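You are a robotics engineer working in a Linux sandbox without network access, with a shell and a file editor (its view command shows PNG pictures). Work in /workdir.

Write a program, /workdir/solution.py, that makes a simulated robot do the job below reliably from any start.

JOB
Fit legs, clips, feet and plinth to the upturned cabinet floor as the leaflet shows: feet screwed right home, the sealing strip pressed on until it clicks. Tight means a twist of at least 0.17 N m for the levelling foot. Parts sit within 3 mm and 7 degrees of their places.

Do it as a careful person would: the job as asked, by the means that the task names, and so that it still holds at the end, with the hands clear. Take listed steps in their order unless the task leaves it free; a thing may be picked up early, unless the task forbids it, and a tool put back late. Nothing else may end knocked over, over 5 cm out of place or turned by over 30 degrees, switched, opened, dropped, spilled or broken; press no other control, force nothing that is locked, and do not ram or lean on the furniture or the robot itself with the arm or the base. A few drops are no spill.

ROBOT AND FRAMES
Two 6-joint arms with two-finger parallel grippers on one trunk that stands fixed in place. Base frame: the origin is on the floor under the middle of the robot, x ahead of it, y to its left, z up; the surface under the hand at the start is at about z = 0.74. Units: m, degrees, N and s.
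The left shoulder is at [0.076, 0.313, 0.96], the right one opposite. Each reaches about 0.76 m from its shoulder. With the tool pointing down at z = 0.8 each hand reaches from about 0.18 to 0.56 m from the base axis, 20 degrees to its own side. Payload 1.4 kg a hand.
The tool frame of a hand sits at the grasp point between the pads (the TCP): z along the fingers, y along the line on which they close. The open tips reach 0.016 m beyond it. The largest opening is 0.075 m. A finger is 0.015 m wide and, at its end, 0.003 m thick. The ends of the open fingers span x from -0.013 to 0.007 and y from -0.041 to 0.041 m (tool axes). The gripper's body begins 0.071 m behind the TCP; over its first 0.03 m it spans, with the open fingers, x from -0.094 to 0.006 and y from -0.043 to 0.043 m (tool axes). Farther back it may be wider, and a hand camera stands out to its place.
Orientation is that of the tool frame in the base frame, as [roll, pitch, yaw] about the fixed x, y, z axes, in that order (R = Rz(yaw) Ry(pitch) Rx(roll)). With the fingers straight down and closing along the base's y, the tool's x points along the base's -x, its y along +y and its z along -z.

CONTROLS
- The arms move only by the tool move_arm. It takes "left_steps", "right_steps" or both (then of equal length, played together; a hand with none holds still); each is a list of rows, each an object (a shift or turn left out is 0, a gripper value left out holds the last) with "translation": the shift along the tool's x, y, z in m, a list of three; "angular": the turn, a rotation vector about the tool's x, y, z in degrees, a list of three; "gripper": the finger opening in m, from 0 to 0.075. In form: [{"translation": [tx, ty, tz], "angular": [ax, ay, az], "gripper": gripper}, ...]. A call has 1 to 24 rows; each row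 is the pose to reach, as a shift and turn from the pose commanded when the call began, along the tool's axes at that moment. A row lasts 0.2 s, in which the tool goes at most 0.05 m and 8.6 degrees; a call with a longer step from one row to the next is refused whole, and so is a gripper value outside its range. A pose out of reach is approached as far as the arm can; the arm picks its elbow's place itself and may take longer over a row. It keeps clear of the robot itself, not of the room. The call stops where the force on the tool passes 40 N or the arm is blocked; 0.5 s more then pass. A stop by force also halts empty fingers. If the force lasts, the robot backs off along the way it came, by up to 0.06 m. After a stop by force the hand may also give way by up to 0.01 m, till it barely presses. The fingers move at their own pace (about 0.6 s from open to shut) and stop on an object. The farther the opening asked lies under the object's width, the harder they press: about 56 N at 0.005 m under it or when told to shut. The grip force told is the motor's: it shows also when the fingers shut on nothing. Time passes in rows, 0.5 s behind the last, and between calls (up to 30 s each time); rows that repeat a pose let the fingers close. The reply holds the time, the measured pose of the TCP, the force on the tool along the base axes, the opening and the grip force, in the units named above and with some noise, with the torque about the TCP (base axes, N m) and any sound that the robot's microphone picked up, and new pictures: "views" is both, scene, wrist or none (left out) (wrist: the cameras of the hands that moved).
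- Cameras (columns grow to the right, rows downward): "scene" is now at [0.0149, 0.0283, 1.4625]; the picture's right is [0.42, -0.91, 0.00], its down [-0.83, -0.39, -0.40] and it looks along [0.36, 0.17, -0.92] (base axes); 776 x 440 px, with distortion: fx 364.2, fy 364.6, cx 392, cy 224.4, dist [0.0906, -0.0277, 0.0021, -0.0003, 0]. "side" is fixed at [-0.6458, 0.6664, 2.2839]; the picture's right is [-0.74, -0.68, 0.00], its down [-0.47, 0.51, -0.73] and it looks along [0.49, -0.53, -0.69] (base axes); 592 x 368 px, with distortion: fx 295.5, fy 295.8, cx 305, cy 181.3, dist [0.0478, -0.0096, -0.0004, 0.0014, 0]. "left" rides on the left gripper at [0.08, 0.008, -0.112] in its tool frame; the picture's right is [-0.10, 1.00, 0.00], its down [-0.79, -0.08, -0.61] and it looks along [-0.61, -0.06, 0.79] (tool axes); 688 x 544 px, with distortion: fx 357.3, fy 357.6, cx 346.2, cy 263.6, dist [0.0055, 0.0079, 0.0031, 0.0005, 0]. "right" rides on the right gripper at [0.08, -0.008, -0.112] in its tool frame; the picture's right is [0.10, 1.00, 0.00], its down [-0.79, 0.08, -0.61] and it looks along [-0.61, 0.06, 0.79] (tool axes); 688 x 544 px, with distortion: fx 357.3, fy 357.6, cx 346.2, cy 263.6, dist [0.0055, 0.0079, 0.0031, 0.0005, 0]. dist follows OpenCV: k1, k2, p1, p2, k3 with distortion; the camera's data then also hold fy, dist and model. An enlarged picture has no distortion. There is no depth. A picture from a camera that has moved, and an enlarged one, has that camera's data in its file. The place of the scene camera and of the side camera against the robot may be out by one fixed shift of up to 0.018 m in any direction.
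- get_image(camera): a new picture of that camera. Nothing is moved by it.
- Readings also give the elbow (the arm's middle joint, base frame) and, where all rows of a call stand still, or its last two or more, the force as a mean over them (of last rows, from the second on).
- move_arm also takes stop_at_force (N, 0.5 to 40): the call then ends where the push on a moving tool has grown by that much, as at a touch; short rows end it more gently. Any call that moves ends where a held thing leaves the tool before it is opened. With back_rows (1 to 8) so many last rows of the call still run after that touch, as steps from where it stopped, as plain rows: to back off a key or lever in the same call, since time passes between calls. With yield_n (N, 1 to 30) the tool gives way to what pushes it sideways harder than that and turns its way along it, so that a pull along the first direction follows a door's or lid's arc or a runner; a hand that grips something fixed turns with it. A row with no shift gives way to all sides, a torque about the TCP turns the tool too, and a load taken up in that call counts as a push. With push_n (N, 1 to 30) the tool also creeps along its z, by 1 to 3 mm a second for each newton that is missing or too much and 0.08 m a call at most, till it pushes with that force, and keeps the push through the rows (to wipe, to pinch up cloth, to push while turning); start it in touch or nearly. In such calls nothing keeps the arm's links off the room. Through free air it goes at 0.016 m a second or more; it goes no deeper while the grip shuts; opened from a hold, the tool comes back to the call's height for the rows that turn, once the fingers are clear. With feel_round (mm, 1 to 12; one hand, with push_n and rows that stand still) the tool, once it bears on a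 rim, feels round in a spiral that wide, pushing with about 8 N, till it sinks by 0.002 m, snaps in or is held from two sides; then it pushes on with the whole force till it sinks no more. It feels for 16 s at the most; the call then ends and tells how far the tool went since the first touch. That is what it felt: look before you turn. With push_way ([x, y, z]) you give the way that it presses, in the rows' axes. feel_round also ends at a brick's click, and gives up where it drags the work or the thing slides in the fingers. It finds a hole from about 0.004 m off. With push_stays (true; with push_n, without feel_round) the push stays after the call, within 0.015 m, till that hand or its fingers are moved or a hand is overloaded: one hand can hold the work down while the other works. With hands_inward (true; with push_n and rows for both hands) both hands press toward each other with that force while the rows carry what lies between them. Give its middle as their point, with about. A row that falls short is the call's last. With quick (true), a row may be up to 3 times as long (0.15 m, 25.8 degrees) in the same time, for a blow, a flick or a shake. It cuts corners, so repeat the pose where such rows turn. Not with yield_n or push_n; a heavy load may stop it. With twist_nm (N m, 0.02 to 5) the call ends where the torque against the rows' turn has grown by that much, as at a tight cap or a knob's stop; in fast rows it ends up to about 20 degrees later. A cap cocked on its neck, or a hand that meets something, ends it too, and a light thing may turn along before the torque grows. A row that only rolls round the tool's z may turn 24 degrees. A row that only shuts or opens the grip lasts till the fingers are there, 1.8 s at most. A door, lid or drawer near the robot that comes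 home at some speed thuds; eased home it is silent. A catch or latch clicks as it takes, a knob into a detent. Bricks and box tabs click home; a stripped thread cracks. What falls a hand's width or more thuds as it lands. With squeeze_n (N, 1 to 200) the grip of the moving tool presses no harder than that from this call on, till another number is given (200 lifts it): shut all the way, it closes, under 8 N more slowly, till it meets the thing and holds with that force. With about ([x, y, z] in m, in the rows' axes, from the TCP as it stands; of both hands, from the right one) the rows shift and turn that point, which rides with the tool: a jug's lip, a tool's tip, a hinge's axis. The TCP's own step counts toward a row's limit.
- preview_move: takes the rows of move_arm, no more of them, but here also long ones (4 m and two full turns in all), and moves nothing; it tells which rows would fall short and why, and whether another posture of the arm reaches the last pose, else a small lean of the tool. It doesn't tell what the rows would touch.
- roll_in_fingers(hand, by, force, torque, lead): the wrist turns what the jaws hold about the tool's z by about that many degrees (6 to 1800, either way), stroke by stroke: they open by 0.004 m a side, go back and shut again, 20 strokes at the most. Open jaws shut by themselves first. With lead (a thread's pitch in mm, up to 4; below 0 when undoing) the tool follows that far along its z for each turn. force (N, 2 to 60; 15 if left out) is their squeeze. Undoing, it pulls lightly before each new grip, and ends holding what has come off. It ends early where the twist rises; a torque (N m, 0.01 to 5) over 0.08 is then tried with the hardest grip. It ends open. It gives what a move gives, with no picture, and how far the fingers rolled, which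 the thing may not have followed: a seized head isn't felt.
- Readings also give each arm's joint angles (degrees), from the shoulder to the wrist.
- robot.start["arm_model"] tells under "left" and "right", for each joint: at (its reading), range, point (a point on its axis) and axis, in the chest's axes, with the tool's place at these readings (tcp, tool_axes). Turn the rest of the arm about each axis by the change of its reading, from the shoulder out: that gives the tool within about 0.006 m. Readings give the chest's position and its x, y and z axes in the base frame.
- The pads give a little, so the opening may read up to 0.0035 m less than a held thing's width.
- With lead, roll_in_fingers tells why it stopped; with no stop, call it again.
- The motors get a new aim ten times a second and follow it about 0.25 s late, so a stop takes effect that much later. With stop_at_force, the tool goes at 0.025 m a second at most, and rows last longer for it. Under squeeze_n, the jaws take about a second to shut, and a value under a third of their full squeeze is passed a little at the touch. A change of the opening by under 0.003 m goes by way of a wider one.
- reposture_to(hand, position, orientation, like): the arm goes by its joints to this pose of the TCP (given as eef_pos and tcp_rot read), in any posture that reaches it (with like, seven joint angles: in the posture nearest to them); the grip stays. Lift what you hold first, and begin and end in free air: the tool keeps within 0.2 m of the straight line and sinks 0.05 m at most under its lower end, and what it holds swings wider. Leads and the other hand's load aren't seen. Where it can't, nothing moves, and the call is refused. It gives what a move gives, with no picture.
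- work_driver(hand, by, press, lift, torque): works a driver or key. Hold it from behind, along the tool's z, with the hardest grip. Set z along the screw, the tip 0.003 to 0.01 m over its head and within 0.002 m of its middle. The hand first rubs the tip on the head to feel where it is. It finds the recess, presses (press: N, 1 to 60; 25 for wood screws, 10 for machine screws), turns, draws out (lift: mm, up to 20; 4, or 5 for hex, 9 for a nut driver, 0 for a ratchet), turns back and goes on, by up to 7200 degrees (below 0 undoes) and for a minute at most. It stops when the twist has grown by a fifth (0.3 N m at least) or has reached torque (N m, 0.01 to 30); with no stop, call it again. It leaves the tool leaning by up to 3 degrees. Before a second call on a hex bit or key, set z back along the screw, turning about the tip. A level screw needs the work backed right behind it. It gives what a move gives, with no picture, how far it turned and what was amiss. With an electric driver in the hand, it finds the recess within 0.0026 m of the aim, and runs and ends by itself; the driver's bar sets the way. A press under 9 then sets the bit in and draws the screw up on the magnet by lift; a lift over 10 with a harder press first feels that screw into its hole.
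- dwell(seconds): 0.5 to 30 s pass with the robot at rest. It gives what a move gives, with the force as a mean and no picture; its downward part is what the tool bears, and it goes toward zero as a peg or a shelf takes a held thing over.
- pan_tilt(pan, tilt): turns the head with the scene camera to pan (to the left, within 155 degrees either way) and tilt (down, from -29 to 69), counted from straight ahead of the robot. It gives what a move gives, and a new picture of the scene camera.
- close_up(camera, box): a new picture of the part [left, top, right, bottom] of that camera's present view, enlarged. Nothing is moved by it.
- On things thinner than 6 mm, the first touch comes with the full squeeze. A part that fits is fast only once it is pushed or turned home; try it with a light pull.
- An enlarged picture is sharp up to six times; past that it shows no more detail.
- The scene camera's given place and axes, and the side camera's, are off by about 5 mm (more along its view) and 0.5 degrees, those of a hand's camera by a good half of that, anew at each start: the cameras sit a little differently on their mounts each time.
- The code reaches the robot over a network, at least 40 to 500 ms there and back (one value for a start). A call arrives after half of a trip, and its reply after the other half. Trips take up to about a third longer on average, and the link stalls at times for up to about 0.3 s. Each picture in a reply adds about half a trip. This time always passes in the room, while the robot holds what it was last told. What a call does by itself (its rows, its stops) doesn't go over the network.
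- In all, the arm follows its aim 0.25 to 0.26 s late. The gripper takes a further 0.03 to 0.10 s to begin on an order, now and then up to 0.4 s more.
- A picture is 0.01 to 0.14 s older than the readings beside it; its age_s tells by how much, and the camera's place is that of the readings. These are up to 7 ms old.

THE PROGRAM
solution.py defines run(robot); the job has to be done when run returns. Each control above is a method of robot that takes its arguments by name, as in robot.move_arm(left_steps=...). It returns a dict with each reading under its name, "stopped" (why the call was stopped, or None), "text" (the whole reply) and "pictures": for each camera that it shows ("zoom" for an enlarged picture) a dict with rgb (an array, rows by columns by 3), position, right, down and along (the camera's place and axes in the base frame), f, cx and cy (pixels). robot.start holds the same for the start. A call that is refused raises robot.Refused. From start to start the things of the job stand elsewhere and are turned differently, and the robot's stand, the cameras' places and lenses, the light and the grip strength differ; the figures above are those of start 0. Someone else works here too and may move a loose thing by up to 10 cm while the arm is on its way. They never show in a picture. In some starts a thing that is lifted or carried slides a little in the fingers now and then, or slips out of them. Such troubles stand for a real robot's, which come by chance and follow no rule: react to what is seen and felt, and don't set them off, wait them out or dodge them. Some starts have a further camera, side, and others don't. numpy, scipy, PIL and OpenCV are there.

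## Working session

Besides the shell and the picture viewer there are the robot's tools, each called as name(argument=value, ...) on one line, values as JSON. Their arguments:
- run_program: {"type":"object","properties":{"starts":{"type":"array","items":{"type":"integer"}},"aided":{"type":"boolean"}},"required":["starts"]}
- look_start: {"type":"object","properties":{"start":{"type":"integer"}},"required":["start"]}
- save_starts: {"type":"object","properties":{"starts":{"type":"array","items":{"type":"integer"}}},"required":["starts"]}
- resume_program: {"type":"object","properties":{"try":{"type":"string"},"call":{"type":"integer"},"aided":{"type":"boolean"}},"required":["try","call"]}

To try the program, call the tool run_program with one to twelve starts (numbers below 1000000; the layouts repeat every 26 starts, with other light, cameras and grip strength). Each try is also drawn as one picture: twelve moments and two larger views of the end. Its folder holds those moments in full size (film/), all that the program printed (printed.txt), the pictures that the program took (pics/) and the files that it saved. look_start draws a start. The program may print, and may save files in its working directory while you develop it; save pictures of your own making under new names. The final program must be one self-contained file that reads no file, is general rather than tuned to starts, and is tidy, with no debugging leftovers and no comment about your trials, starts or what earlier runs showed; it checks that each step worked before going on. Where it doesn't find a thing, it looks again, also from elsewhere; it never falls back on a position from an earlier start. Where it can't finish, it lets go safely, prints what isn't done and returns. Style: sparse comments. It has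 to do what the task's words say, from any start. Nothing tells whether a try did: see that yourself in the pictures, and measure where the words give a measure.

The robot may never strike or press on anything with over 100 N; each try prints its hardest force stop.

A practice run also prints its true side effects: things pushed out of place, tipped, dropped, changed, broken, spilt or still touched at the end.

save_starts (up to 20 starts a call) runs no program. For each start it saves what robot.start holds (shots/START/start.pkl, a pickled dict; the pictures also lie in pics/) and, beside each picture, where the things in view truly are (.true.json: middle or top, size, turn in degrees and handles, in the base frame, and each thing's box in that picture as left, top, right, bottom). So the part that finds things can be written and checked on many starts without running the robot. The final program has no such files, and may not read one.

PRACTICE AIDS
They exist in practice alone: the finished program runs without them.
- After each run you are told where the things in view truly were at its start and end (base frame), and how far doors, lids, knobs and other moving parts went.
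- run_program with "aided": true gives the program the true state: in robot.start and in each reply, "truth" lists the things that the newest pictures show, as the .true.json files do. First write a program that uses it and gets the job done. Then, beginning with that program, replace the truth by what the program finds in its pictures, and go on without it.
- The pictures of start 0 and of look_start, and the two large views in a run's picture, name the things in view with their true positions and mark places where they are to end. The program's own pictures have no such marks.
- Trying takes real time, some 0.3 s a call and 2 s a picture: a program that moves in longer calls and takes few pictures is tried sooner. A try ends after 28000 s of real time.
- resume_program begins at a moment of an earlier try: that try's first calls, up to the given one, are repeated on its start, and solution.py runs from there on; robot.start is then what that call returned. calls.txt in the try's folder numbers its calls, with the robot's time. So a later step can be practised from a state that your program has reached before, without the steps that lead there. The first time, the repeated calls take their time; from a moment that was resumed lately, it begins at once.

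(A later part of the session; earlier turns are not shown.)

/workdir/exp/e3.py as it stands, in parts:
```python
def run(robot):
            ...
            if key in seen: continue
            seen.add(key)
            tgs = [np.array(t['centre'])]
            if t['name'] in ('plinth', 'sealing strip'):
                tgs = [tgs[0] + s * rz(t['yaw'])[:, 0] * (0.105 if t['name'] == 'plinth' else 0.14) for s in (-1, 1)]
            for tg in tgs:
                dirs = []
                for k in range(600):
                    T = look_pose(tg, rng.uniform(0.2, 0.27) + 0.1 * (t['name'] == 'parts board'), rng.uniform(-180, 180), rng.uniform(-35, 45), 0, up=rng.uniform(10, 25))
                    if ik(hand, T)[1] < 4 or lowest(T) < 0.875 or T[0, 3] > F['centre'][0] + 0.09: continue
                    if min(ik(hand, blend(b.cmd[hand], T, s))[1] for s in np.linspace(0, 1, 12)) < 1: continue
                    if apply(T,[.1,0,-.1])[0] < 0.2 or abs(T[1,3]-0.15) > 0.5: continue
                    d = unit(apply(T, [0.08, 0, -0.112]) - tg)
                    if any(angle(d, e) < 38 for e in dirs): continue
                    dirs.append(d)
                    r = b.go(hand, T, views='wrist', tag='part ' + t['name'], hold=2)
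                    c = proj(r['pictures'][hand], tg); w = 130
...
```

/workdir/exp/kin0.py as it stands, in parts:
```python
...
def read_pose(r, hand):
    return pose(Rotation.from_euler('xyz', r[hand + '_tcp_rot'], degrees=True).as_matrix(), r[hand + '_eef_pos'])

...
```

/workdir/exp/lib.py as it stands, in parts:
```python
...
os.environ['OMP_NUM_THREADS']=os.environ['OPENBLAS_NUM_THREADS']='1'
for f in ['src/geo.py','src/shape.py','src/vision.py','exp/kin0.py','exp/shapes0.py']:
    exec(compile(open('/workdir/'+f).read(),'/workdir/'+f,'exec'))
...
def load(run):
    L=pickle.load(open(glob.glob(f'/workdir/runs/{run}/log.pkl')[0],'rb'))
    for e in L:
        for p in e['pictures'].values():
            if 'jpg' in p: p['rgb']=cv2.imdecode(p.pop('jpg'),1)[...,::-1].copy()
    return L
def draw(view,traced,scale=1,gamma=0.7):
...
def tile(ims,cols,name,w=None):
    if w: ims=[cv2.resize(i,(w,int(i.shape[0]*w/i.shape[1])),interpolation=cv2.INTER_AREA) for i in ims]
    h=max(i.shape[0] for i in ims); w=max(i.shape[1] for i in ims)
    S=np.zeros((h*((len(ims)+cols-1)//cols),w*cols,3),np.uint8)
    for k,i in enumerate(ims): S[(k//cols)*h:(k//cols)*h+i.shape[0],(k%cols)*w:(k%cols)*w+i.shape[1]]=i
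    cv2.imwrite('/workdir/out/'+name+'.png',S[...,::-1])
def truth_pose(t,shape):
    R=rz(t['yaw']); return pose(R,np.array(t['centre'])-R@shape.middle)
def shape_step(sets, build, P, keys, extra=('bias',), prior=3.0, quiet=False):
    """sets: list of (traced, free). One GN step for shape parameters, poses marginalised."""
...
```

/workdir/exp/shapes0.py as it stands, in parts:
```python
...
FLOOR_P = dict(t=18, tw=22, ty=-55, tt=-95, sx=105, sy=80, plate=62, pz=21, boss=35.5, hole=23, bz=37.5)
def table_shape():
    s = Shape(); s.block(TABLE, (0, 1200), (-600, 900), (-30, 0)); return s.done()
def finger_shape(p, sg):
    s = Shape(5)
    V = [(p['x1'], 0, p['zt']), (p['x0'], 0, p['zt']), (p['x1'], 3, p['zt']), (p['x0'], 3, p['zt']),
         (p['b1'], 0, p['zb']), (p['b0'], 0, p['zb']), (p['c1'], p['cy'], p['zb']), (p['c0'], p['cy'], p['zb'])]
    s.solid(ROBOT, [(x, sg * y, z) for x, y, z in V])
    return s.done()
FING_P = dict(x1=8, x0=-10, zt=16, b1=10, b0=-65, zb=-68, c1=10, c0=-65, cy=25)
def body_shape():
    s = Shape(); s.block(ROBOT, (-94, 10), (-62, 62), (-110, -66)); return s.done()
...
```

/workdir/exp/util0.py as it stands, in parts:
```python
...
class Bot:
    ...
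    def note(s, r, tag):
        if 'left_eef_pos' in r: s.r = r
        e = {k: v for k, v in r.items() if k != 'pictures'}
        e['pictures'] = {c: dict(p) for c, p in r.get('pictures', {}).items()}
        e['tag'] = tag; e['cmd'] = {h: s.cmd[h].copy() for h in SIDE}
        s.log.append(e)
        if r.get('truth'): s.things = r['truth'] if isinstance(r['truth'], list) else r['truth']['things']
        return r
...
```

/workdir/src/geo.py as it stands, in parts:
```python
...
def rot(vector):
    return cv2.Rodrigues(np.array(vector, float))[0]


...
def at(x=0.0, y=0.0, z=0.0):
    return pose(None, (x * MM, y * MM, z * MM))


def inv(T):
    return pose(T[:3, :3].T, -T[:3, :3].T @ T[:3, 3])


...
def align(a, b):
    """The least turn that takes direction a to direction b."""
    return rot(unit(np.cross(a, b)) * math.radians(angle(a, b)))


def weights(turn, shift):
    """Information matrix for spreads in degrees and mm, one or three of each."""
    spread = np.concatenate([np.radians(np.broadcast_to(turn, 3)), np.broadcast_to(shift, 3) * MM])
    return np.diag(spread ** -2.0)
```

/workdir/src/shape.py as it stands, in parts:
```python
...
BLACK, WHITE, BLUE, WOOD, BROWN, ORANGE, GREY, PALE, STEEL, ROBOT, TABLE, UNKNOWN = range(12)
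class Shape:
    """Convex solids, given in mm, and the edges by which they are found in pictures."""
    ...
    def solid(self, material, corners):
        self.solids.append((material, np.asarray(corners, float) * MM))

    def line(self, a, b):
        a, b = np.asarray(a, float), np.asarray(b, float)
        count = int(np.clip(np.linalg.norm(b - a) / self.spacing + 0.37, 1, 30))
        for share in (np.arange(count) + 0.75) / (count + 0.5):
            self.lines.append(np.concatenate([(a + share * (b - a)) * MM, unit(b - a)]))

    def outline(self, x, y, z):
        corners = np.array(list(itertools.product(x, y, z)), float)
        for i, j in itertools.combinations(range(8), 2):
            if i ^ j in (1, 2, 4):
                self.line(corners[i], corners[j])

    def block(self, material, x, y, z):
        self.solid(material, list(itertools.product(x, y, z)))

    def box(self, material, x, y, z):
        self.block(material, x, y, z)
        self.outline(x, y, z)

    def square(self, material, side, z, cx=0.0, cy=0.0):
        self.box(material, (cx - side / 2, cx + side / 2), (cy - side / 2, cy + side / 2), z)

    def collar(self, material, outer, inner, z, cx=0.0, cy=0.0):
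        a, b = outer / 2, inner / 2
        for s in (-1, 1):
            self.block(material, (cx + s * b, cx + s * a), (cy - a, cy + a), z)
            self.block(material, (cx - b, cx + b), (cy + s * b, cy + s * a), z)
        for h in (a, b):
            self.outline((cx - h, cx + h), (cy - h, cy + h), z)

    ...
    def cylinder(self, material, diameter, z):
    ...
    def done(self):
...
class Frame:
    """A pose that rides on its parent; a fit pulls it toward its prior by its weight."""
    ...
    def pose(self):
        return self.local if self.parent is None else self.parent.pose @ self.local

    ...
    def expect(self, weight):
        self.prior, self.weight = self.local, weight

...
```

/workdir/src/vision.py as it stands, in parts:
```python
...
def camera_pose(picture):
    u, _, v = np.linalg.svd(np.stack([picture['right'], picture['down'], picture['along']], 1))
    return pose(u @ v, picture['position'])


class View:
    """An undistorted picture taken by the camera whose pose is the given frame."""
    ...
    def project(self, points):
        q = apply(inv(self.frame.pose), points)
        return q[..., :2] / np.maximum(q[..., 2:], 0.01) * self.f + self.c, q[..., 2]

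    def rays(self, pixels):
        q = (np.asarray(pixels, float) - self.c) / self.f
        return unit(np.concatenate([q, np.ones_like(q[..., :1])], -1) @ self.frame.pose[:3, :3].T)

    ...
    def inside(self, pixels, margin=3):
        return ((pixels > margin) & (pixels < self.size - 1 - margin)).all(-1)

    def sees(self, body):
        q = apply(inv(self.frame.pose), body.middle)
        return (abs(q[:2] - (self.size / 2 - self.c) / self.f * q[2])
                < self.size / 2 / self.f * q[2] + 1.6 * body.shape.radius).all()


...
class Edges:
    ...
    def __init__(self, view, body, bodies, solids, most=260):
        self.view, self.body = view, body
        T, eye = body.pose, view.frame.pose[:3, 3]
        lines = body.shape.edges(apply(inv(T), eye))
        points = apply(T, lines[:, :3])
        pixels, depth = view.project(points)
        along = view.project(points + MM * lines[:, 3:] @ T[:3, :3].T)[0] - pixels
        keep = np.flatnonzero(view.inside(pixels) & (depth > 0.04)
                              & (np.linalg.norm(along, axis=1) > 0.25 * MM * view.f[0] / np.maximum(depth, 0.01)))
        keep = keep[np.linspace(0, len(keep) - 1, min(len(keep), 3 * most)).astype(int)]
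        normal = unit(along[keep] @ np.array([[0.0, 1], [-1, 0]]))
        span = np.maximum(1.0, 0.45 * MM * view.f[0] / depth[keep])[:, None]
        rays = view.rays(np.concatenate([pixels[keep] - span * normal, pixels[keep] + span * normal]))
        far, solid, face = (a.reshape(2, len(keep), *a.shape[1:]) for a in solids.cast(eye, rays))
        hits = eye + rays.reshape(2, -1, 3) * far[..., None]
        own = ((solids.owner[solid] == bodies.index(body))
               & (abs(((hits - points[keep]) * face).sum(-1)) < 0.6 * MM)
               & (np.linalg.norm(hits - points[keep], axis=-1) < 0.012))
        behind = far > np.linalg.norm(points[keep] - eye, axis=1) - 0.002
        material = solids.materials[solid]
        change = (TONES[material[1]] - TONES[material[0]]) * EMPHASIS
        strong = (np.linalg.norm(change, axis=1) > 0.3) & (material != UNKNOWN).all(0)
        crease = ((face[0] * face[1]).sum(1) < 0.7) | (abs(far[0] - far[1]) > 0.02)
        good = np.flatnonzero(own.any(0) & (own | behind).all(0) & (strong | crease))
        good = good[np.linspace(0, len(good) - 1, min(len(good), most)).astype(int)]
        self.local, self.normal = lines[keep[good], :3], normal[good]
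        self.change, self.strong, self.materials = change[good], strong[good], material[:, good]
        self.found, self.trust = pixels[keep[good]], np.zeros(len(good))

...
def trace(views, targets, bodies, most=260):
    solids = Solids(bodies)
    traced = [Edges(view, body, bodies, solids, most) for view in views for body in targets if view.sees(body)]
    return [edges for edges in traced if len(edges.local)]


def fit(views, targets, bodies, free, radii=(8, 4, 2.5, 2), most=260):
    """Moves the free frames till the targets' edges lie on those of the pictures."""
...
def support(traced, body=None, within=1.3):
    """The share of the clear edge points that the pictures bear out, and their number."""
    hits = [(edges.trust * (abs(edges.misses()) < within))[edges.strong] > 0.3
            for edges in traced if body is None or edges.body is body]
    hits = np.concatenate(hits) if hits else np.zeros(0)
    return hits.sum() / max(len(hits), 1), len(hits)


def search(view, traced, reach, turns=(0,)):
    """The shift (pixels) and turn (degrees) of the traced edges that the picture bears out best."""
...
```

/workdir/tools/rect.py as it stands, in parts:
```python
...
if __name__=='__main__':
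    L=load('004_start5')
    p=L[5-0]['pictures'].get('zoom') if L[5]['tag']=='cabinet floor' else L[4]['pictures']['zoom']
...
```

View /workdir/out/a.png

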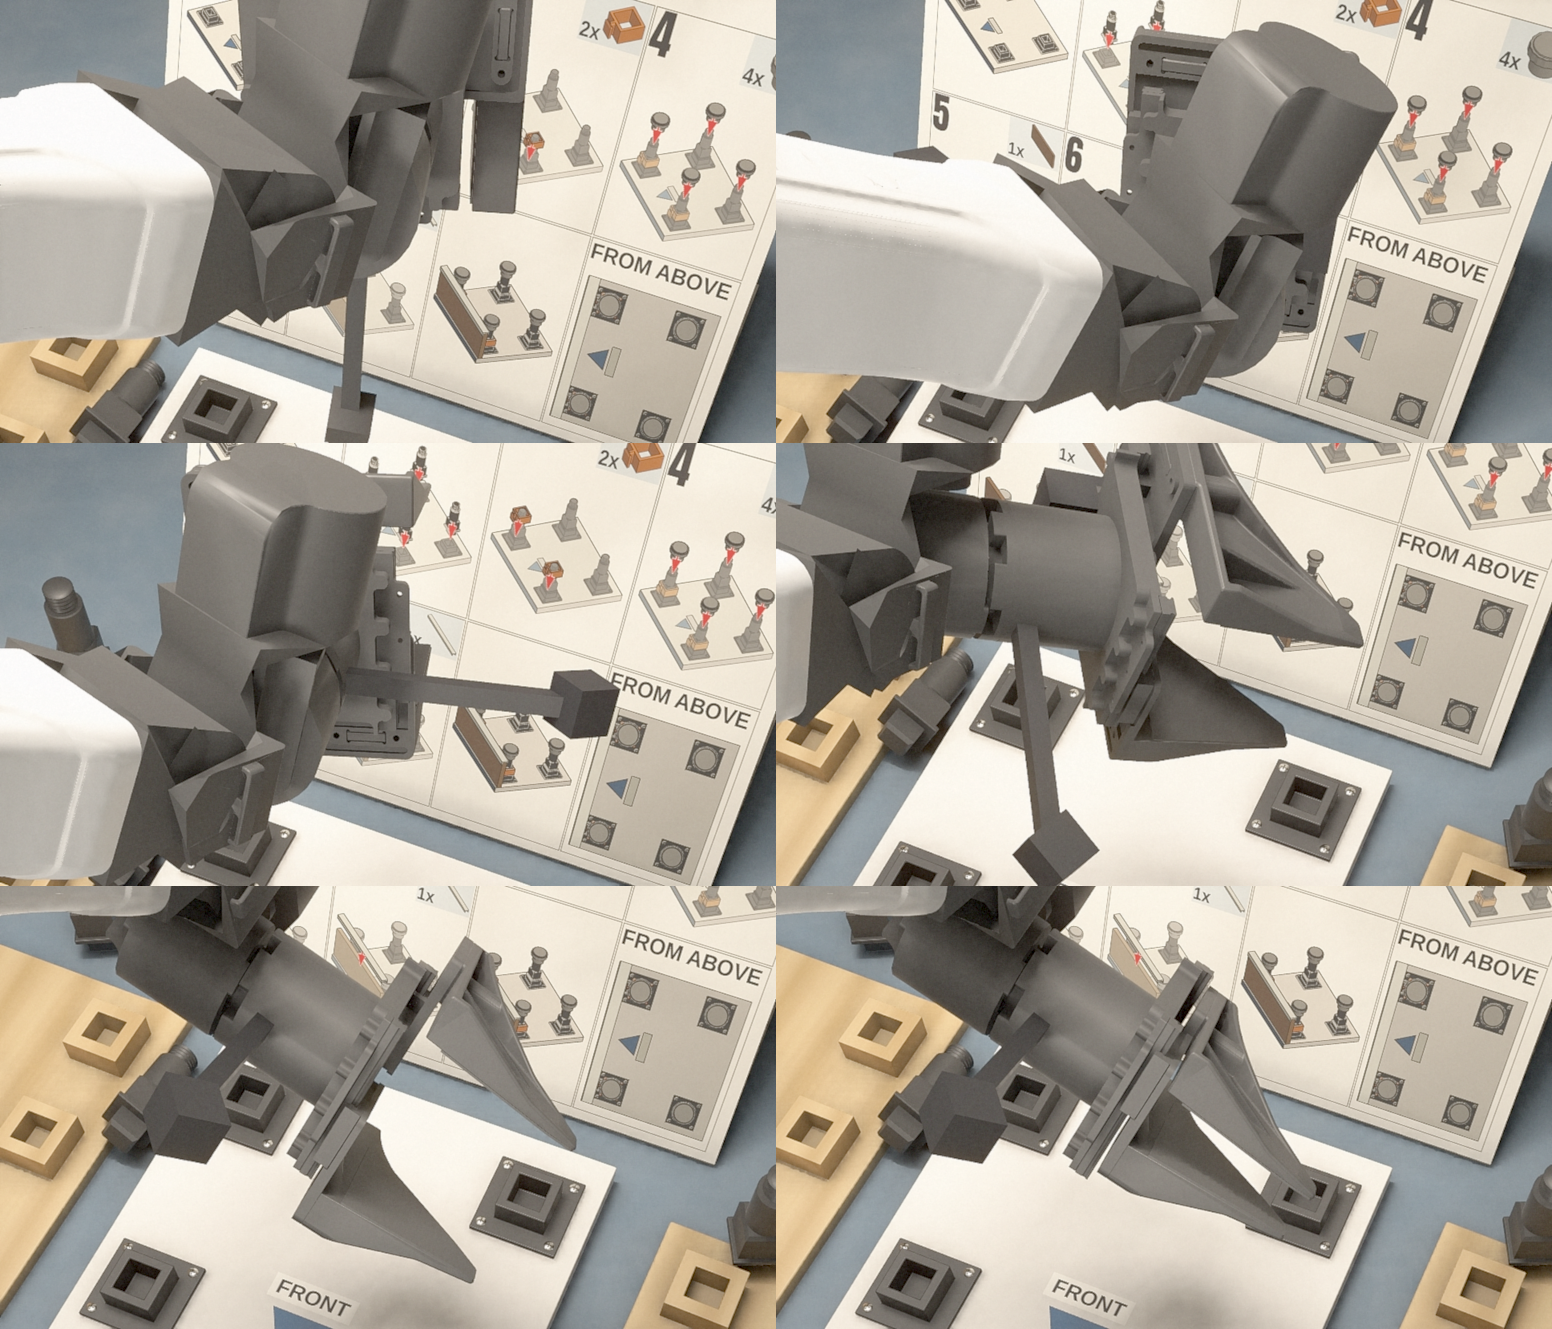

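```bash
cd /workdir && python3 - <<'EOF'
exec(open('/workdir/exp/lib.py').read())
g=lambda im,k=.7:(255*(im/255.)**k).astype(np.uint8)
for run in ('006_start7','006_start15'):
    L=load(run); Z=[(i,e) for i,e in enumerate(L) if 'zoom' in e['pictures']]
    print([(i,e['tag'][5:]) for i,e in Z])
    tile([g(e['pictures']['zoom']['rgb']) for i,e in Z],6,run[4:],260)
EOF
```

```text
[(3, 'cabinet leg'), (6, 'cabinet leg'), (8, 'cabinet leg'), (11, 'plinth clip'), (13, 'cabinet leg'), (15, 'cabinet leg'), (18, 'cabinet leg'), (20, 'plinth'), (22, 'plinth'), (25, 'plinth'), (27, 'plinth'), (29, 'plinth'), (31, 'levelling foot'), (33, 'levelling foot'), (39, 'cabinet leg'), (41, 'cabinet leg'), (43, 'cabinet leg'), (45, 'plinth clip'), (47, 'plinth clip'), (50, 'sealing strip'), (52, 'sealing strip')]
[(3, 'cabinet leg'), (5, 'cabinet leg'), (7, 'plinth clip'), (10, 'plinth clip'), (12, 'cabinet leg'), (14, 'cabinet leg'), (17, 'cabinet leg'), (19, 'plinth'), (21, 'plinth'), (23, 'levelling foot'), (25, 'levelling foot'), (27, 'levelling foot'), (34, 'plinth clip'), (36, 'plinth clip'), (38, 'cabinet leg'), (40, 'cabinet leg'), (42, 'cabinet leg'), (44, 'levelling foot'), (46, 'levelling foot'), (48, 'levelling foot')]
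```

View /workdir/out/start7.png

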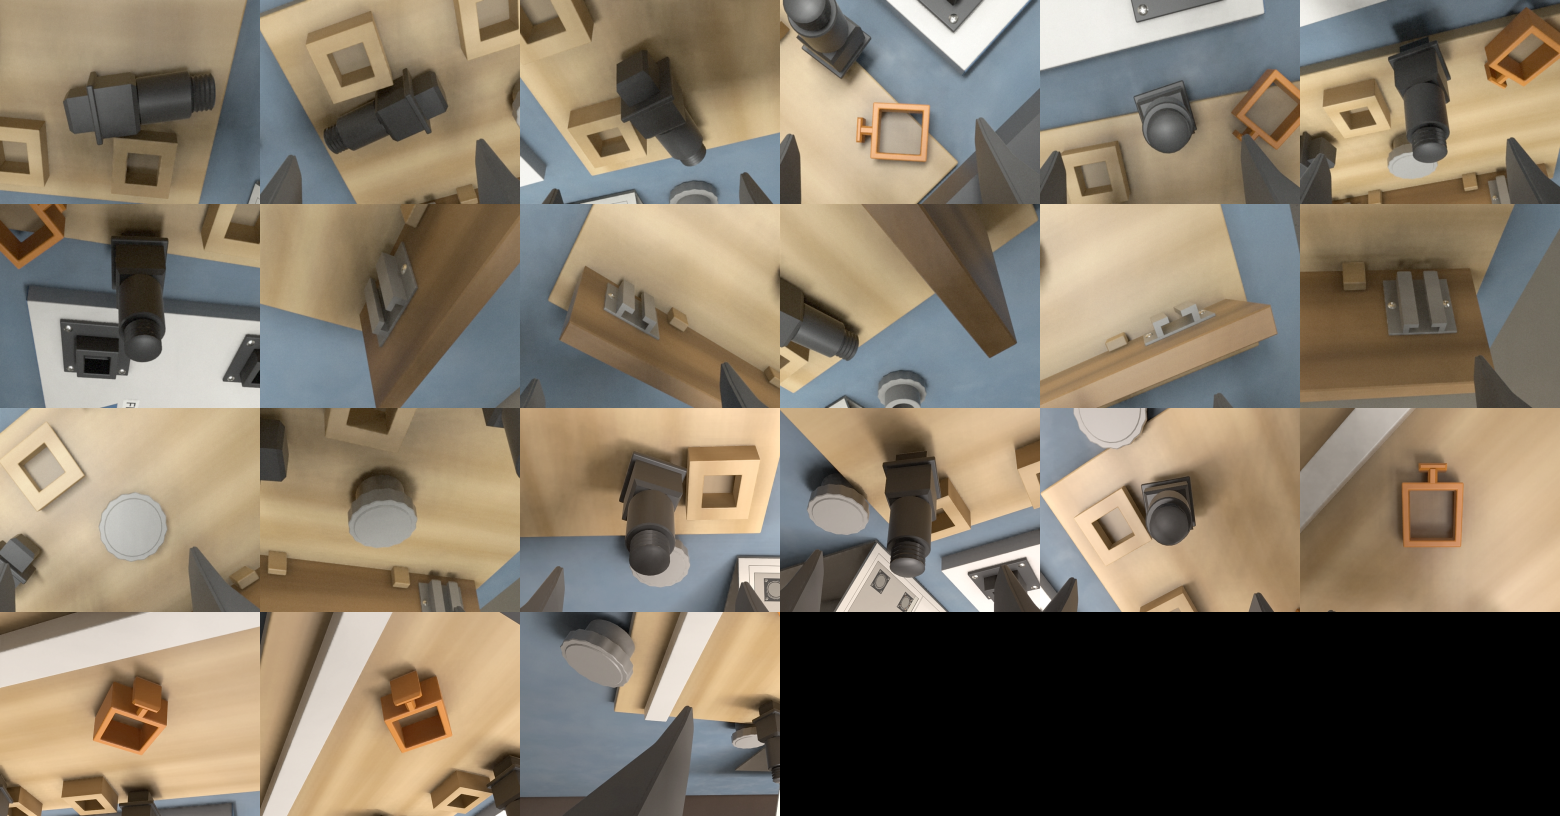

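View /workdir/out/start15.png

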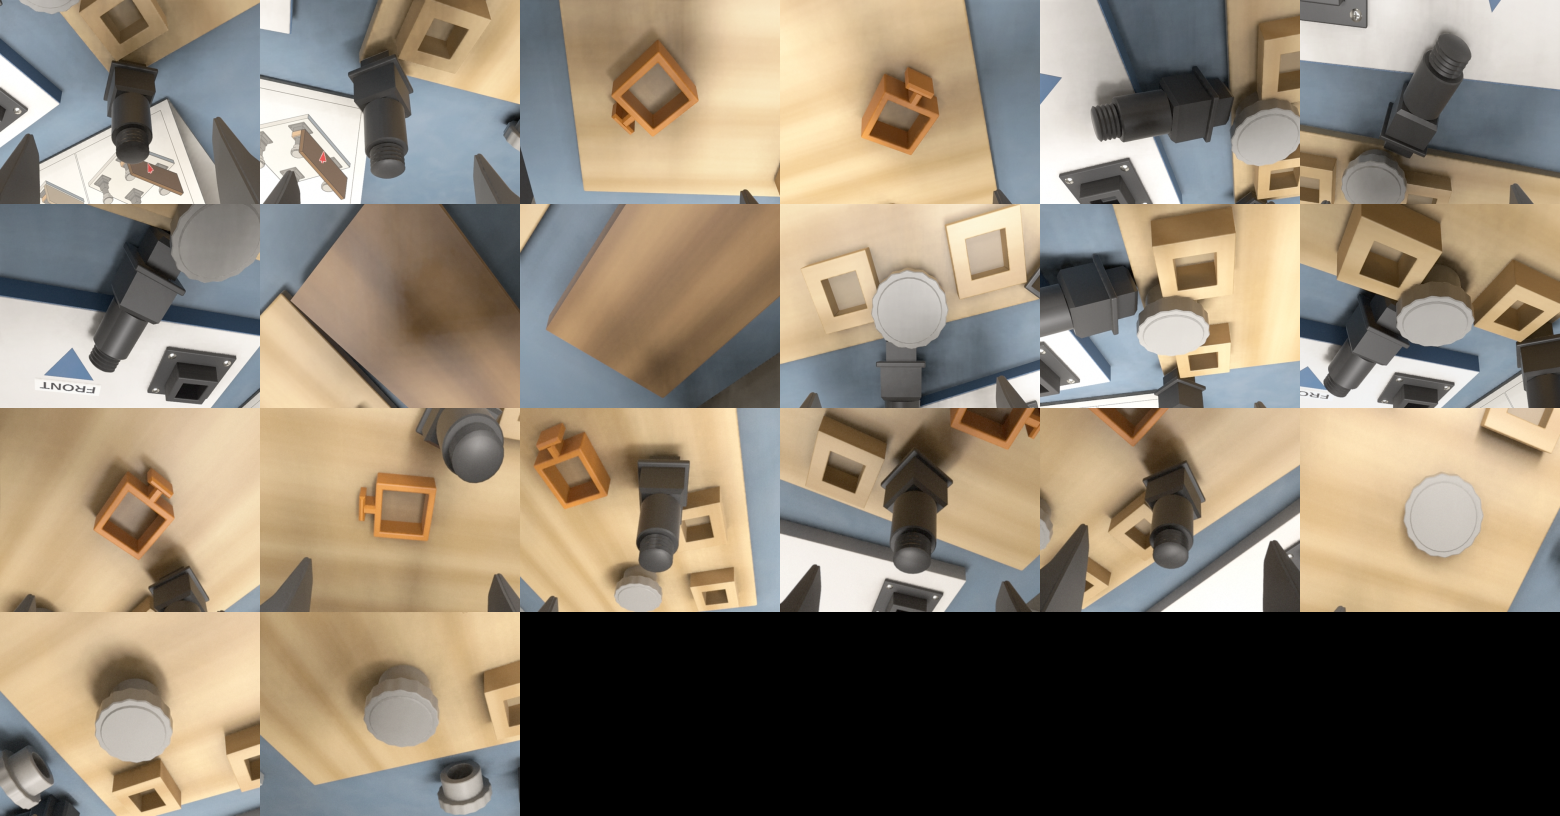

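```bash
cd /workdir && python3 - <<'EOF'
exec(open('/workdir/exp/lib.py').read())
def g(e,box,k=.7,w=520):
    im=e['pictures']['zoom']['rgb'][box[1]:box[3],box[0]:box[2]]
    return cv2.resize((255*(im/255.)**k).astype(np.uint8),(w,int(w*im.shape[0]/im.shape[1])),interpolation=cv2.INTER_CUBIC)
L=load('006_start7'); M=load('006_start15')
tile([g(L[3],(150,110,600,440),.5),g(L[27],(230,200,550,440)),g(L[29],(170,140,490,380)),g(L[22],(150,160,470,400)),g(L[47],(250,130,600,400)),g(M[48],(420,360,660,540)),g(L[45],(240,130,620,420)),g(L[52],(80,0,500,320)),g(M[12],(150,130,620,480),.5)],3,'a')
EOF
```

```text
(no output)
```

View /workdir/out/a.png

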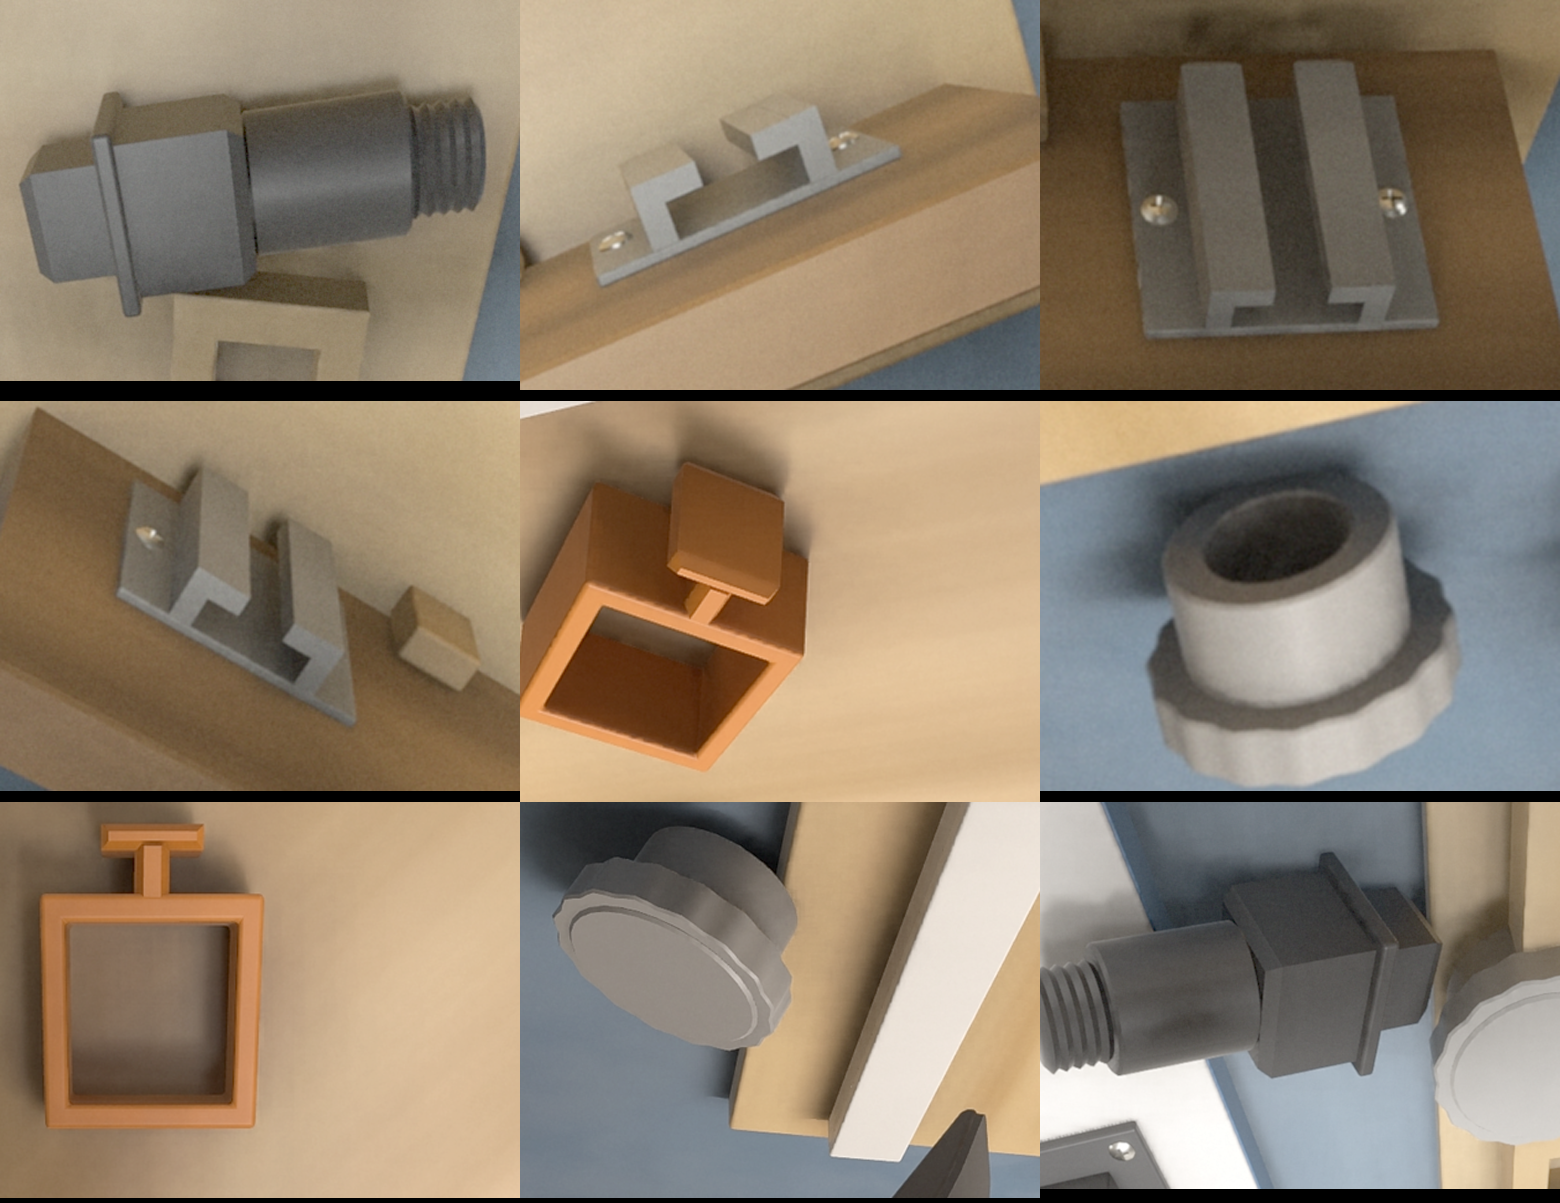

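```bash
cd /workdir && python3 - <<'EOF'
import re
s=open('src/shape.py').read()
s=s.replace('''    def collar(self''','''    def chamfer(self, material, sides, z):
        rings = [[(x * side / 2, y * side / 2, h) for x, y in ((-1, -1), (1, -1), (1, 1), (-1, 1))]
                 for side, h in zip(sides, z)]
        self.solid(material, rings[0] + rings[1])
        for i in range(4):
            self.line(rings[1][i - 1], rings[1][i])

    def collar(self''')
open('src/shape.py','w').write(s)
s=open('src/vision.py').read()
s=s.replace("sum(1) < 0.7)","sum(1) < 0.8)")
open('src/vision.py','w').write(s)
EOF
cat >> exp/shapes0.py <<'EOF'
LEG_P=dict(peg=22,pc=2.5,pe=18,fz0=16.5,fz1=19,fl=36,body=30,bz=43,be=26,bc=45.5,shaft=28,sz=78,th=21.3,top=94)
def leg_shape(p):
    s=Shape(3)
    s.chamfer(BLACK,(p['peg'],p['pe']),(p['pc'],0)); s.square(BLACK,p['peg'],(p['pc'],p['fz0']))
    s.square(BLACK,p['fl'],(p['fz0'],p['fz1'])); s.square(BLACK,p['body'],(p['fz1'],p['bz']))
    s.chamfer(BLACK,(p['body'],p['be']),(p['bz'],p['bc']))
    s.cylinder(BLACK,p['shaft'],(p['bc'],p['sz'])); s.cylinder(BLACK,p['th'],(p['sz'],p['top']))
    return s.done()
CLIP_P=dict(o=40,i=31,h=20,sw=5,hw=18,y0=26.5,y1=31,z0=1,z1=19,s0=1,s1=19)
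def clip_shape(p):
    s=Shape(2.5); s.collar(ORANGE,p['o'],p['i'],(0,p['h']))
    s.box(ORANGE,(-p['sw']/2,p['sw']/2),(-p['y0'],-p['o']/2),(p['s0'],p['s1']))
    s.box(ORANGE,(-p['hw']/2,p['hw']/2),(-p['y1'],-p['y0']),(p['z0'],p['z1']))
    return s.done()
FOOT_P=dict(boss=34,bz=19,rim=49,rz=29.5,pad=43,top=31,bore=23)
def foot_shape(p):
    s=Shape(3); s.cylinder(GREY,p['boss'],(0,p['bz'])); s.cylinder(GREY,p['rim'],(p['bz'],p['rz'])); s.cylinder(GREY,p['pad'],(p['rz'],p['top']))
    s.cylinder(BLACK,p['bore'],(-0.1,0.4))
    return s.done()
PLINTH_P=dict(t=18,h=100,l=150,bx=105,pw=23,pt=1.5,z0=12,z1=52,o=14.5,i=10.5,lip=4.5,ly=7,d=10)
def plinth_shape(p):
    s=Shape(4); s.box(BROWN,(-p['l'],p['l']),(-p['t'],0),(0,p['h']))
    for c in (-p['bx'],p['bx']):
        z=(p['z0'],p['z1']); s.box(STEEL,(c-p['pw'],c+p['pw']),(0,p['pt']),z)
        for k in (-1,1):
            s.box(STEEL,(c+k*p['i'],c+k*p['o']),(p['pt'],p['ly']),z); s.box(STEEL,(c+k*p['lip'],c+k*p['o']),(p['ly'],p['d']),z)
    return s.done()
STRIP_P=dict(l=150,w=11.5,i=9.3,h=14,d=11)
def strip_shape(p):
    s=Shape(6); x=(-p['l'],p['l'])
    s.block(PALE,x,(-p['w'],p['w']),(p['d'],p['h']))
    for k in (-1,1): s.block(PALE,x,(k*p['i'],k*p['w']),(0,p['d']))
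    s.outline(x,(-p['w'],p['w']),(0,p['h'])); s.outline(x,(-p['i'],p['i']),(0,p['d']))
    return s.done()
BOARD_P=dict(w=125,l=165,t=12,hx=85,h0=20,h1=115,o=44,i=23.5,hz=31,px=87,pg=10,pw=8,py=55,pl=7,pz=32)
def board_shape(p,side):
    s=Shape(5); s.box(WOOD,(-p['w'],p['w']),(-p['l'],p['l']),(0,p['t']))
    for y in (p['h0'],p['h1']): s.collar(WOOD,p['o'],p['i'],(p['t'],p['hz']),side*p['hx'],y)
    if side>0:
        for k in (-1,1):
            for j in (-1,1): s.box(WOOD,(-p['px']+k*p['pg'],-p['px']+k*(p['pg']+p['pw'])),(j*p['py']-p['pl'],j*p['py']+p['pl']),(p['t'],p['pz']))
    return s.done()
PS={'cabinet floor':FLOOR_P,'cabinet leg':LEG_P,'plinth clip':CLIP_P,'levelling foot':FOOT_P,'plinth':PLINTH_P,'sealing strip':STRIP_P,'parts board':BOARD_P}
BUILD={'cabinet floor':floor_shape,'cabinet leg':leg_shape,'plinth clip':clip_shape,'levelling foot':foot_shape,'plinth':plinth_shape,'sealing strip':strip_shape,'parts board':lambda p:board_shape(p,1),'parts board R':lambda p:board_shape(p,-1)}
def truth_world(things,PS):
    bodies=[Frame(at(0,0,740),None,table_shape(),'table')]
    for t in things:
        n=t['name']
        if n not in PS or t['tilt']>6: continue
        key=n+' R' if n=='parts board' and t['centre'][1]<0.2 else n
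        sh=BUILD[key](PS[n]); b=Frame(truth_pose(t,sh),None,sh,key); b.t=t; bodies.append(b)
    return bodies
def hand_bodies(e,h,cam,p):
    M=inv(camera_pose(p))@read_pose(e,h); w=e[h+'_width']*500
    return [Frame(M,cam,body_shape())]+[Frame(M@at(0,s*w,0),cam,finger_shape(FING_P,s)) for s in (-1,1)]
def aim(v,targets,bodies,reach,turns=(0,)):
    tr=trace([v],targets,bodies)
    if not tr: return
    sft,turn,mid=search(v,tr,reach,turns); r0,r1=v.rays(mid),v.rays(mid+sft); C=v.frame.pose
    v.frame.local=pose(rot(-r0*math.radians(turn))@align(r1,r0)@C[:3,:3],C[:3,3])
EOF
cat > exp/sh1.py <<'EOF'
exec(open('/workdir/exp/lib.py').read())
import copy
items=[]
for run in ('006_start7','006_start15','004_start0','004_start5','004_start15'):
    L=load(run); things=L[0]['truth']; last=None
    for i,e in enumerate(L):
        if 'left_eef_pos' in e: last=e
        if 'zoom' in e['pictures']:
            p=e['pictures']['zoom']; h=None
            if run[:3]=='006':
                h=list(L[i-1]['pictures'])[0]
            items.append(dict(run=run,i=i,p=p,h=h,e=last,things=things,cam=Frame(camera_pose(p)),poses={}))
def process(PS,first):
    out=[]
    for it in items:
        bodies=truth_world(it['things'],PS); cam=it['cam']; v=it.setdefault('v',None) or View(it['p'],cam); it['v']=v
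        things=list(bodies[1:])
        if it['h']: bodies+=hand_bodies(it['e'],it['h'],cam,it['p'])
        if first:
            aim(v,things,bodies,110 if it['h'] else 70,(-4,-2,0,2,4) if it['h'] else (0,)); cam.expect(weights(2,8))
            if trace([v],things,bodies): fit([v],things,bodies,[cam],(20,12,8,5))
        for k,b in enumerate(things):
            uv=v.project(b.middle)[0]
            if not v.sees(b) or (b.shape.radius<0.1 and not v.inside(uv,60)): continue
            b.expect(weights(2,3))
            if k in it['poses']: b.local=it['poses'][k]
            if not trace([v],[b],bodies): continue
            tr=fit([v],[b],bodies,[b],(9,6,4,3) if first else (5,3,2.5),500); it['poses'][k]=b.local
            if support(tr,None,2.5)[0]>0.45: out.append((it,b,tr))
    return out
KEYS={'cabinet leg':'peg pc pe fz0 fz1 body bz be bc shaft sz th','plinth clip':'i sw hw y0 y1 z0 z1 s1 h','levelling foot':'boss bz rz pad top','plinth':'t bx pw pt z0 z1 o i lip ly d','sealing strip':'w h','parts board':'t hx h0 h1 o i hz px pg pw py pl pz','parts board R':'t hx h0 h1 o i hz'}
for k in range(5):
    out=process(PS,k==0)
    for n,keys in KEYS.items():
        sets=[(tr,[b],[b]) for it,b,tr in out if b.name==n]
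        if k==4: print(n,len(sets),end=' ')
        P=shape_step(sets,BUILD[n],PS[n.replace(' R','')],keys.split(),(),1.5,k<4)
        if n in PS: PS[n]=P
pickle.dump(PS,open('/workdir/out/PS.pkl','wb'))
sel=[it for it in items if (it['run'],it['i']) in [('006_start7',x) for x in (15,22,29,33,47,50)]]
tile([draw(it['v'],sum([tr for j,b,tr in out if j is it],[])) for it in sel],3,'a',520)
EOF
time python3 exp/sh1.py
```

```text
cabinet leg 33 mad 0.287 peg=22.13(0.14) pc=3.14(0.27) pe=17.74(0.86) fz0=17.50(0.19) fz1=20.45(0.17) body=30.04(0.04) bz=43.29(0.21) be=26.09(0.07) bc=46.66(0.11) shaft=27.87(0.04) sz=78.00(1.50) th=21.62(0.04)
plinth clip 22 mad 0.166 i=31.66(0.04) sw=5.93(0.09) hw=18.19(0.06) y0=27.20(0.05) y1=31.28(0.03) z0=1.46(0.10) z1=17.84(0.10) s1=17.54(0.15) h=19.40(0.06)
levelling foot 39 mad 0.458 boss=36.16(0.20) bz=18.52(0.20) rz=28.72(0.17) pad=41.59(1.50) top=29.05(1.50)
plinth 13 mad 0.182 t=16.45(0.11) bx=105.03(0.06) pw=23.69(0.05) pt=2.02(0.13) z0=12.55(0.17) z1=52.97(0.22) o=14.64(0.05) i=11.00(0.50) lip=4.44(0.05) ly=7.39(0.16) d=11.04(0.12)
sealing strip 11 mad 0.063 w=11.29(0.04) h=12.95(0.33)
parts board 44 mad 0.119 t=11.04(0.11) hx=84.94(0.05) h0=20.39(0.12) h1=115.67(0.08) o=43.80(0.04) i=24.27(0.04) hz=29.85(0.12) px=88.07(0.19) pg=9.65(0.15) pw=7.71(0.14) py=55.98(0.19) pl=6.98(0.21) pz=30.52(0.21)
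parts board R 30 mad 0.113 t=10.91(0.32) hx=85.09(0.05) h0=20.38(0.16) h1=115.67(0.10) o=43.87(0.05) i=24.27(0.06) hz=29.67(0.32)
real	0m53.421s
user	0m51.821s
sys	0m0.757s
```

View /workdir/out/a.png

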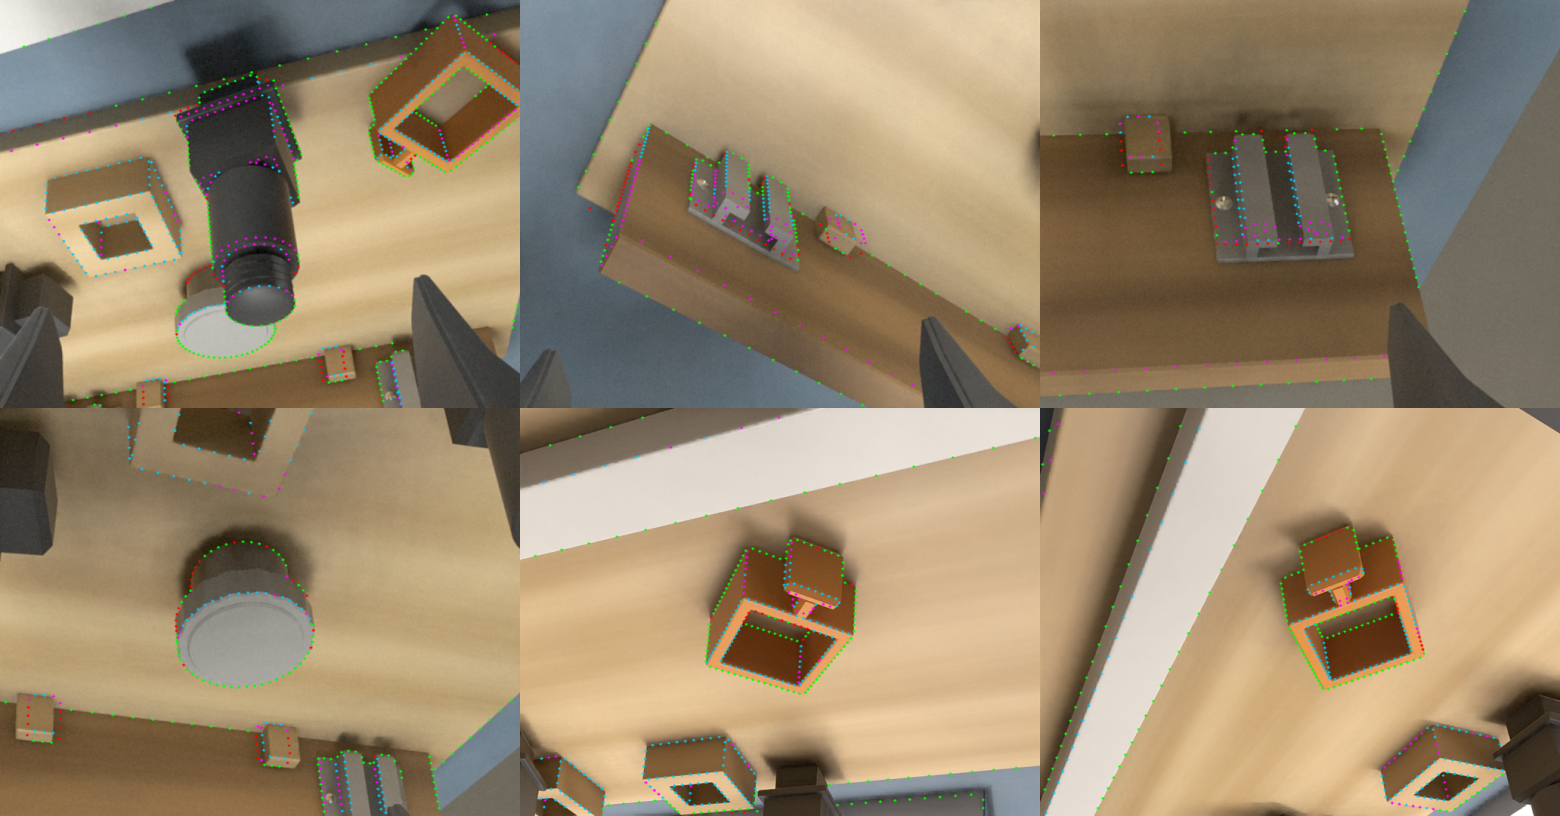

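```bash
cd /workdir && python3 - <<'EOF'
import re
s=open('exp/shapes0.py').read()
s=re.sub(r"LEG_P=.*","LEG_P=dict(peg=22.1,pc=3,pe=18,fz0=17.2,fz1=20.3,fl=36,body=30,bz=43.3,be=26,bc=46.6,shaft=28,sz=81.3,th=21.6,top=94)",s,1)
s=re.sub(r"CLIP_P=.*","CLIP_P=dict(o=40,i=31.6,h=20,sw=6,hw=18,y0=27.2,y1=31.2,z0=1.5,z1=18,s0=1.5,s1=18)",s,1)
s=re.sub(r"FOOT_P=.*","FOOT_P=dict(boss=36,bz=19.1,rim=49,rz=29.6,pad=42.3,top=31,bore=23)",s,1)
s=re.sub(r"PLINTH_P=.*","PLINTH_P=dict(t=16,h=100,l=150,bx=105,pw=23.7,pt=2,z0=13,z1=59,o=14.6,i=10.6,lip=4.5,ly=8,d=12)",s,1)
s=re.sub(r"BOARD_P=.*","BOARD_P=dict(w=125,l=165,t=12,hx=85,h0=20,h1=115,o=44,i=24,hz=31,px=88,pg=9.6,pw=8,py=55,pl=7,pz=32)",s,1)
s=re.sub(r"STRIP_P=.*","STRIP_P=dict(l=150,w=11.3,i=8.8,h=14,d=11)",s,1)
open('exp/shapes0.py','w').write(s)
s=open('exp/sh1.py').read()
s=s.replace("'t hx h0 h1 o i hz px pg pw py pl pz'","'px pg pw py pl'").replace("'t hx h0 h1 o i hz'","'hx h0 h1 o i'").replace("s1 h'","s1'").replace("pad top'","pad'")
open('exp/sh1.py','w').write(s)
EOF
python3 exp/sh1.py; python3 - <<'EOF'
exec(open('/workdir/exp/lib.py').read())
for r in ('006_start7','006_start15','005_start5','005_start7'):
    S=set()
    for e in load(r):
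        for t in e.get('truth',[]):
            if t['name'] not in PS: S.add(str({k:v for k,v in t.items() if k!='box'}))
    print(r,S)
for f in glob.glob('/workdir/shots/*/pics/*.true.json'):
    for t in json.load(open(f))['things']:
        if t['name'] not in PS: print(f,t)
EOF
```

```text
cabinet leg 33 mad 0.234 peg=22.15(0.13) pc=4.07(0.24) pe=14.86(1.50) fz0=18.89(0.18) fz1=21.94(0.16) body=30.07(0.04) bz=44.18(0.19) be=26.17(0.07) bc=47.47(0.11) shaft=27.78(0.04) sz=81.56(0.06) th=21.83(0.04)
plinth clip 22 mad 0.181 i=31.73(0.04) sw=5.96(0.09) hw=18.24(0.06) y0=27.24(0.05) y1=31.32(0.04) z0=1.86(0.10) z1=18.39(0.08) s1=18.08(0.14)
levelling foot 39 mad 0.469 boss=36.18(0.13) bz=18.67(0.13) rz=28.91(0.07) pad=41.71(0.09)
plinth 13 mad 0.162 t=16.21(0.09) bx=105.01(0.06) pw=23.93(0.04) pt=1.94(0.06) z0=13.67(0.14) z1=60.29(0.09) o=14.59(0.04) i=10.44(0.11) lip=4.43(0.04) ly=7.82(0.12) d=11.68(0.07)
sealing strip 11 mad 0.063 w=11.29(0.04) h=12.94(0.33)
parts board 44 mad 0.207 px=88.39(0.12) pg=9.03(0.11) pw=7.51(0.13) py=55.91(0.19) pl=7.36(0.19)
parts board R 31 mad 0.151 hx=85.11(0.05) h0=20.19(0.17) h1=115.39(0.11) o=43.92(0.05) i=24.20(0.07)
006_start7 {"{'name': 'leaflet', 'centre': [0.629, 0.16, 0.873], 'size': [0.42, 0.193, 0.265], 'yaw': -90.0, 'tilt': 0, 'foot_top_z': [0.74, 1.005]}"}
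006_start15 {"{'name': 'leaflet', 'centre': [0.729, 0.11, 0.873], 'size': [0.42, 0.193, 0.265], 'yaw': -90.0, 'tilt': 0, 'foot_top_z': [0.74, 1.005]}"}
005_start5 {"{'name': 'leaflet', 'centre': [0.708, 0.207, 0.873], 'size': [0.42, 0.193, 0.265], 'yaw': -91.0, 'tilt': 0, 'foot_top_z': [0.74, 1.005]}"}
005_start7 {"{'name': 'leaflet', 'centre': [0.629, 0.16, 0.873], 'size': [0.42, 0.193, 0.265], 'yaw': -90.0, 'tilt': 0, 'foot_top_z': [0.74, 1.005]}"}
/workdir/shots/20/pics/000_side.true.json {'name': 'leaflet', 'centre': [0.676, 0.235, 0.873], 'size': [0.42, 0.193, 0.265], 'yaw': -92.0, 'tilt': 0, 'foot_top_z': [0.74, 1.005], 'box': [132, 180, 214, 267]}
/workdir/shots/20/pics/000_scene.true.json {'name': 'leaflet', 'centre': [0.676, 0.235, 0.873], 'size': [0.42, 0.193, 0.265], 'yaw': -92.0, 'tilt': 0, 'foot_top_z': [0.74, 1.005], 'box': [323, 22, 502, 170]}
/workdir/shots/20/pics/000_right.true.json {'name': 'leaflet', 'centre': [0.676, 0.235, 0.873], 'size': [0.42, 0.193, 0.265], 'yaw': -92.0, 'tilt': 0, 'foot_top_z': [0.74, 1.005], 'box': [404, 303, 714, 555]}
/workdir/shots/20/pics/000_left.true.json {'name': 'leaflet', 'centre': [0.676, 0.235, 0.873], 'size': [0.42, 0.193, 0.265], 'yaw': -92.0, 'tilt': 0, 'foot_top_z': [0.74, 1.005], 'box': [209, 295, 646, 552]}<stdin>:3: DeprecationWarning: 'count' is passed as positional argument
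<stdin>:4: DeprecationWarning: 'count' is passed as positional argument
<stdin>:5: DeprecationWarning: 'count' is passed as positional argument
<stdin>:6: DeprecationWarning: 'count' is passed as positional argument
<stdin>:7: DeprecationWarning: 'count' is passed as positional argument
<stdin>:8: DeprecationWarning: 'count' is passed as positional argument
```

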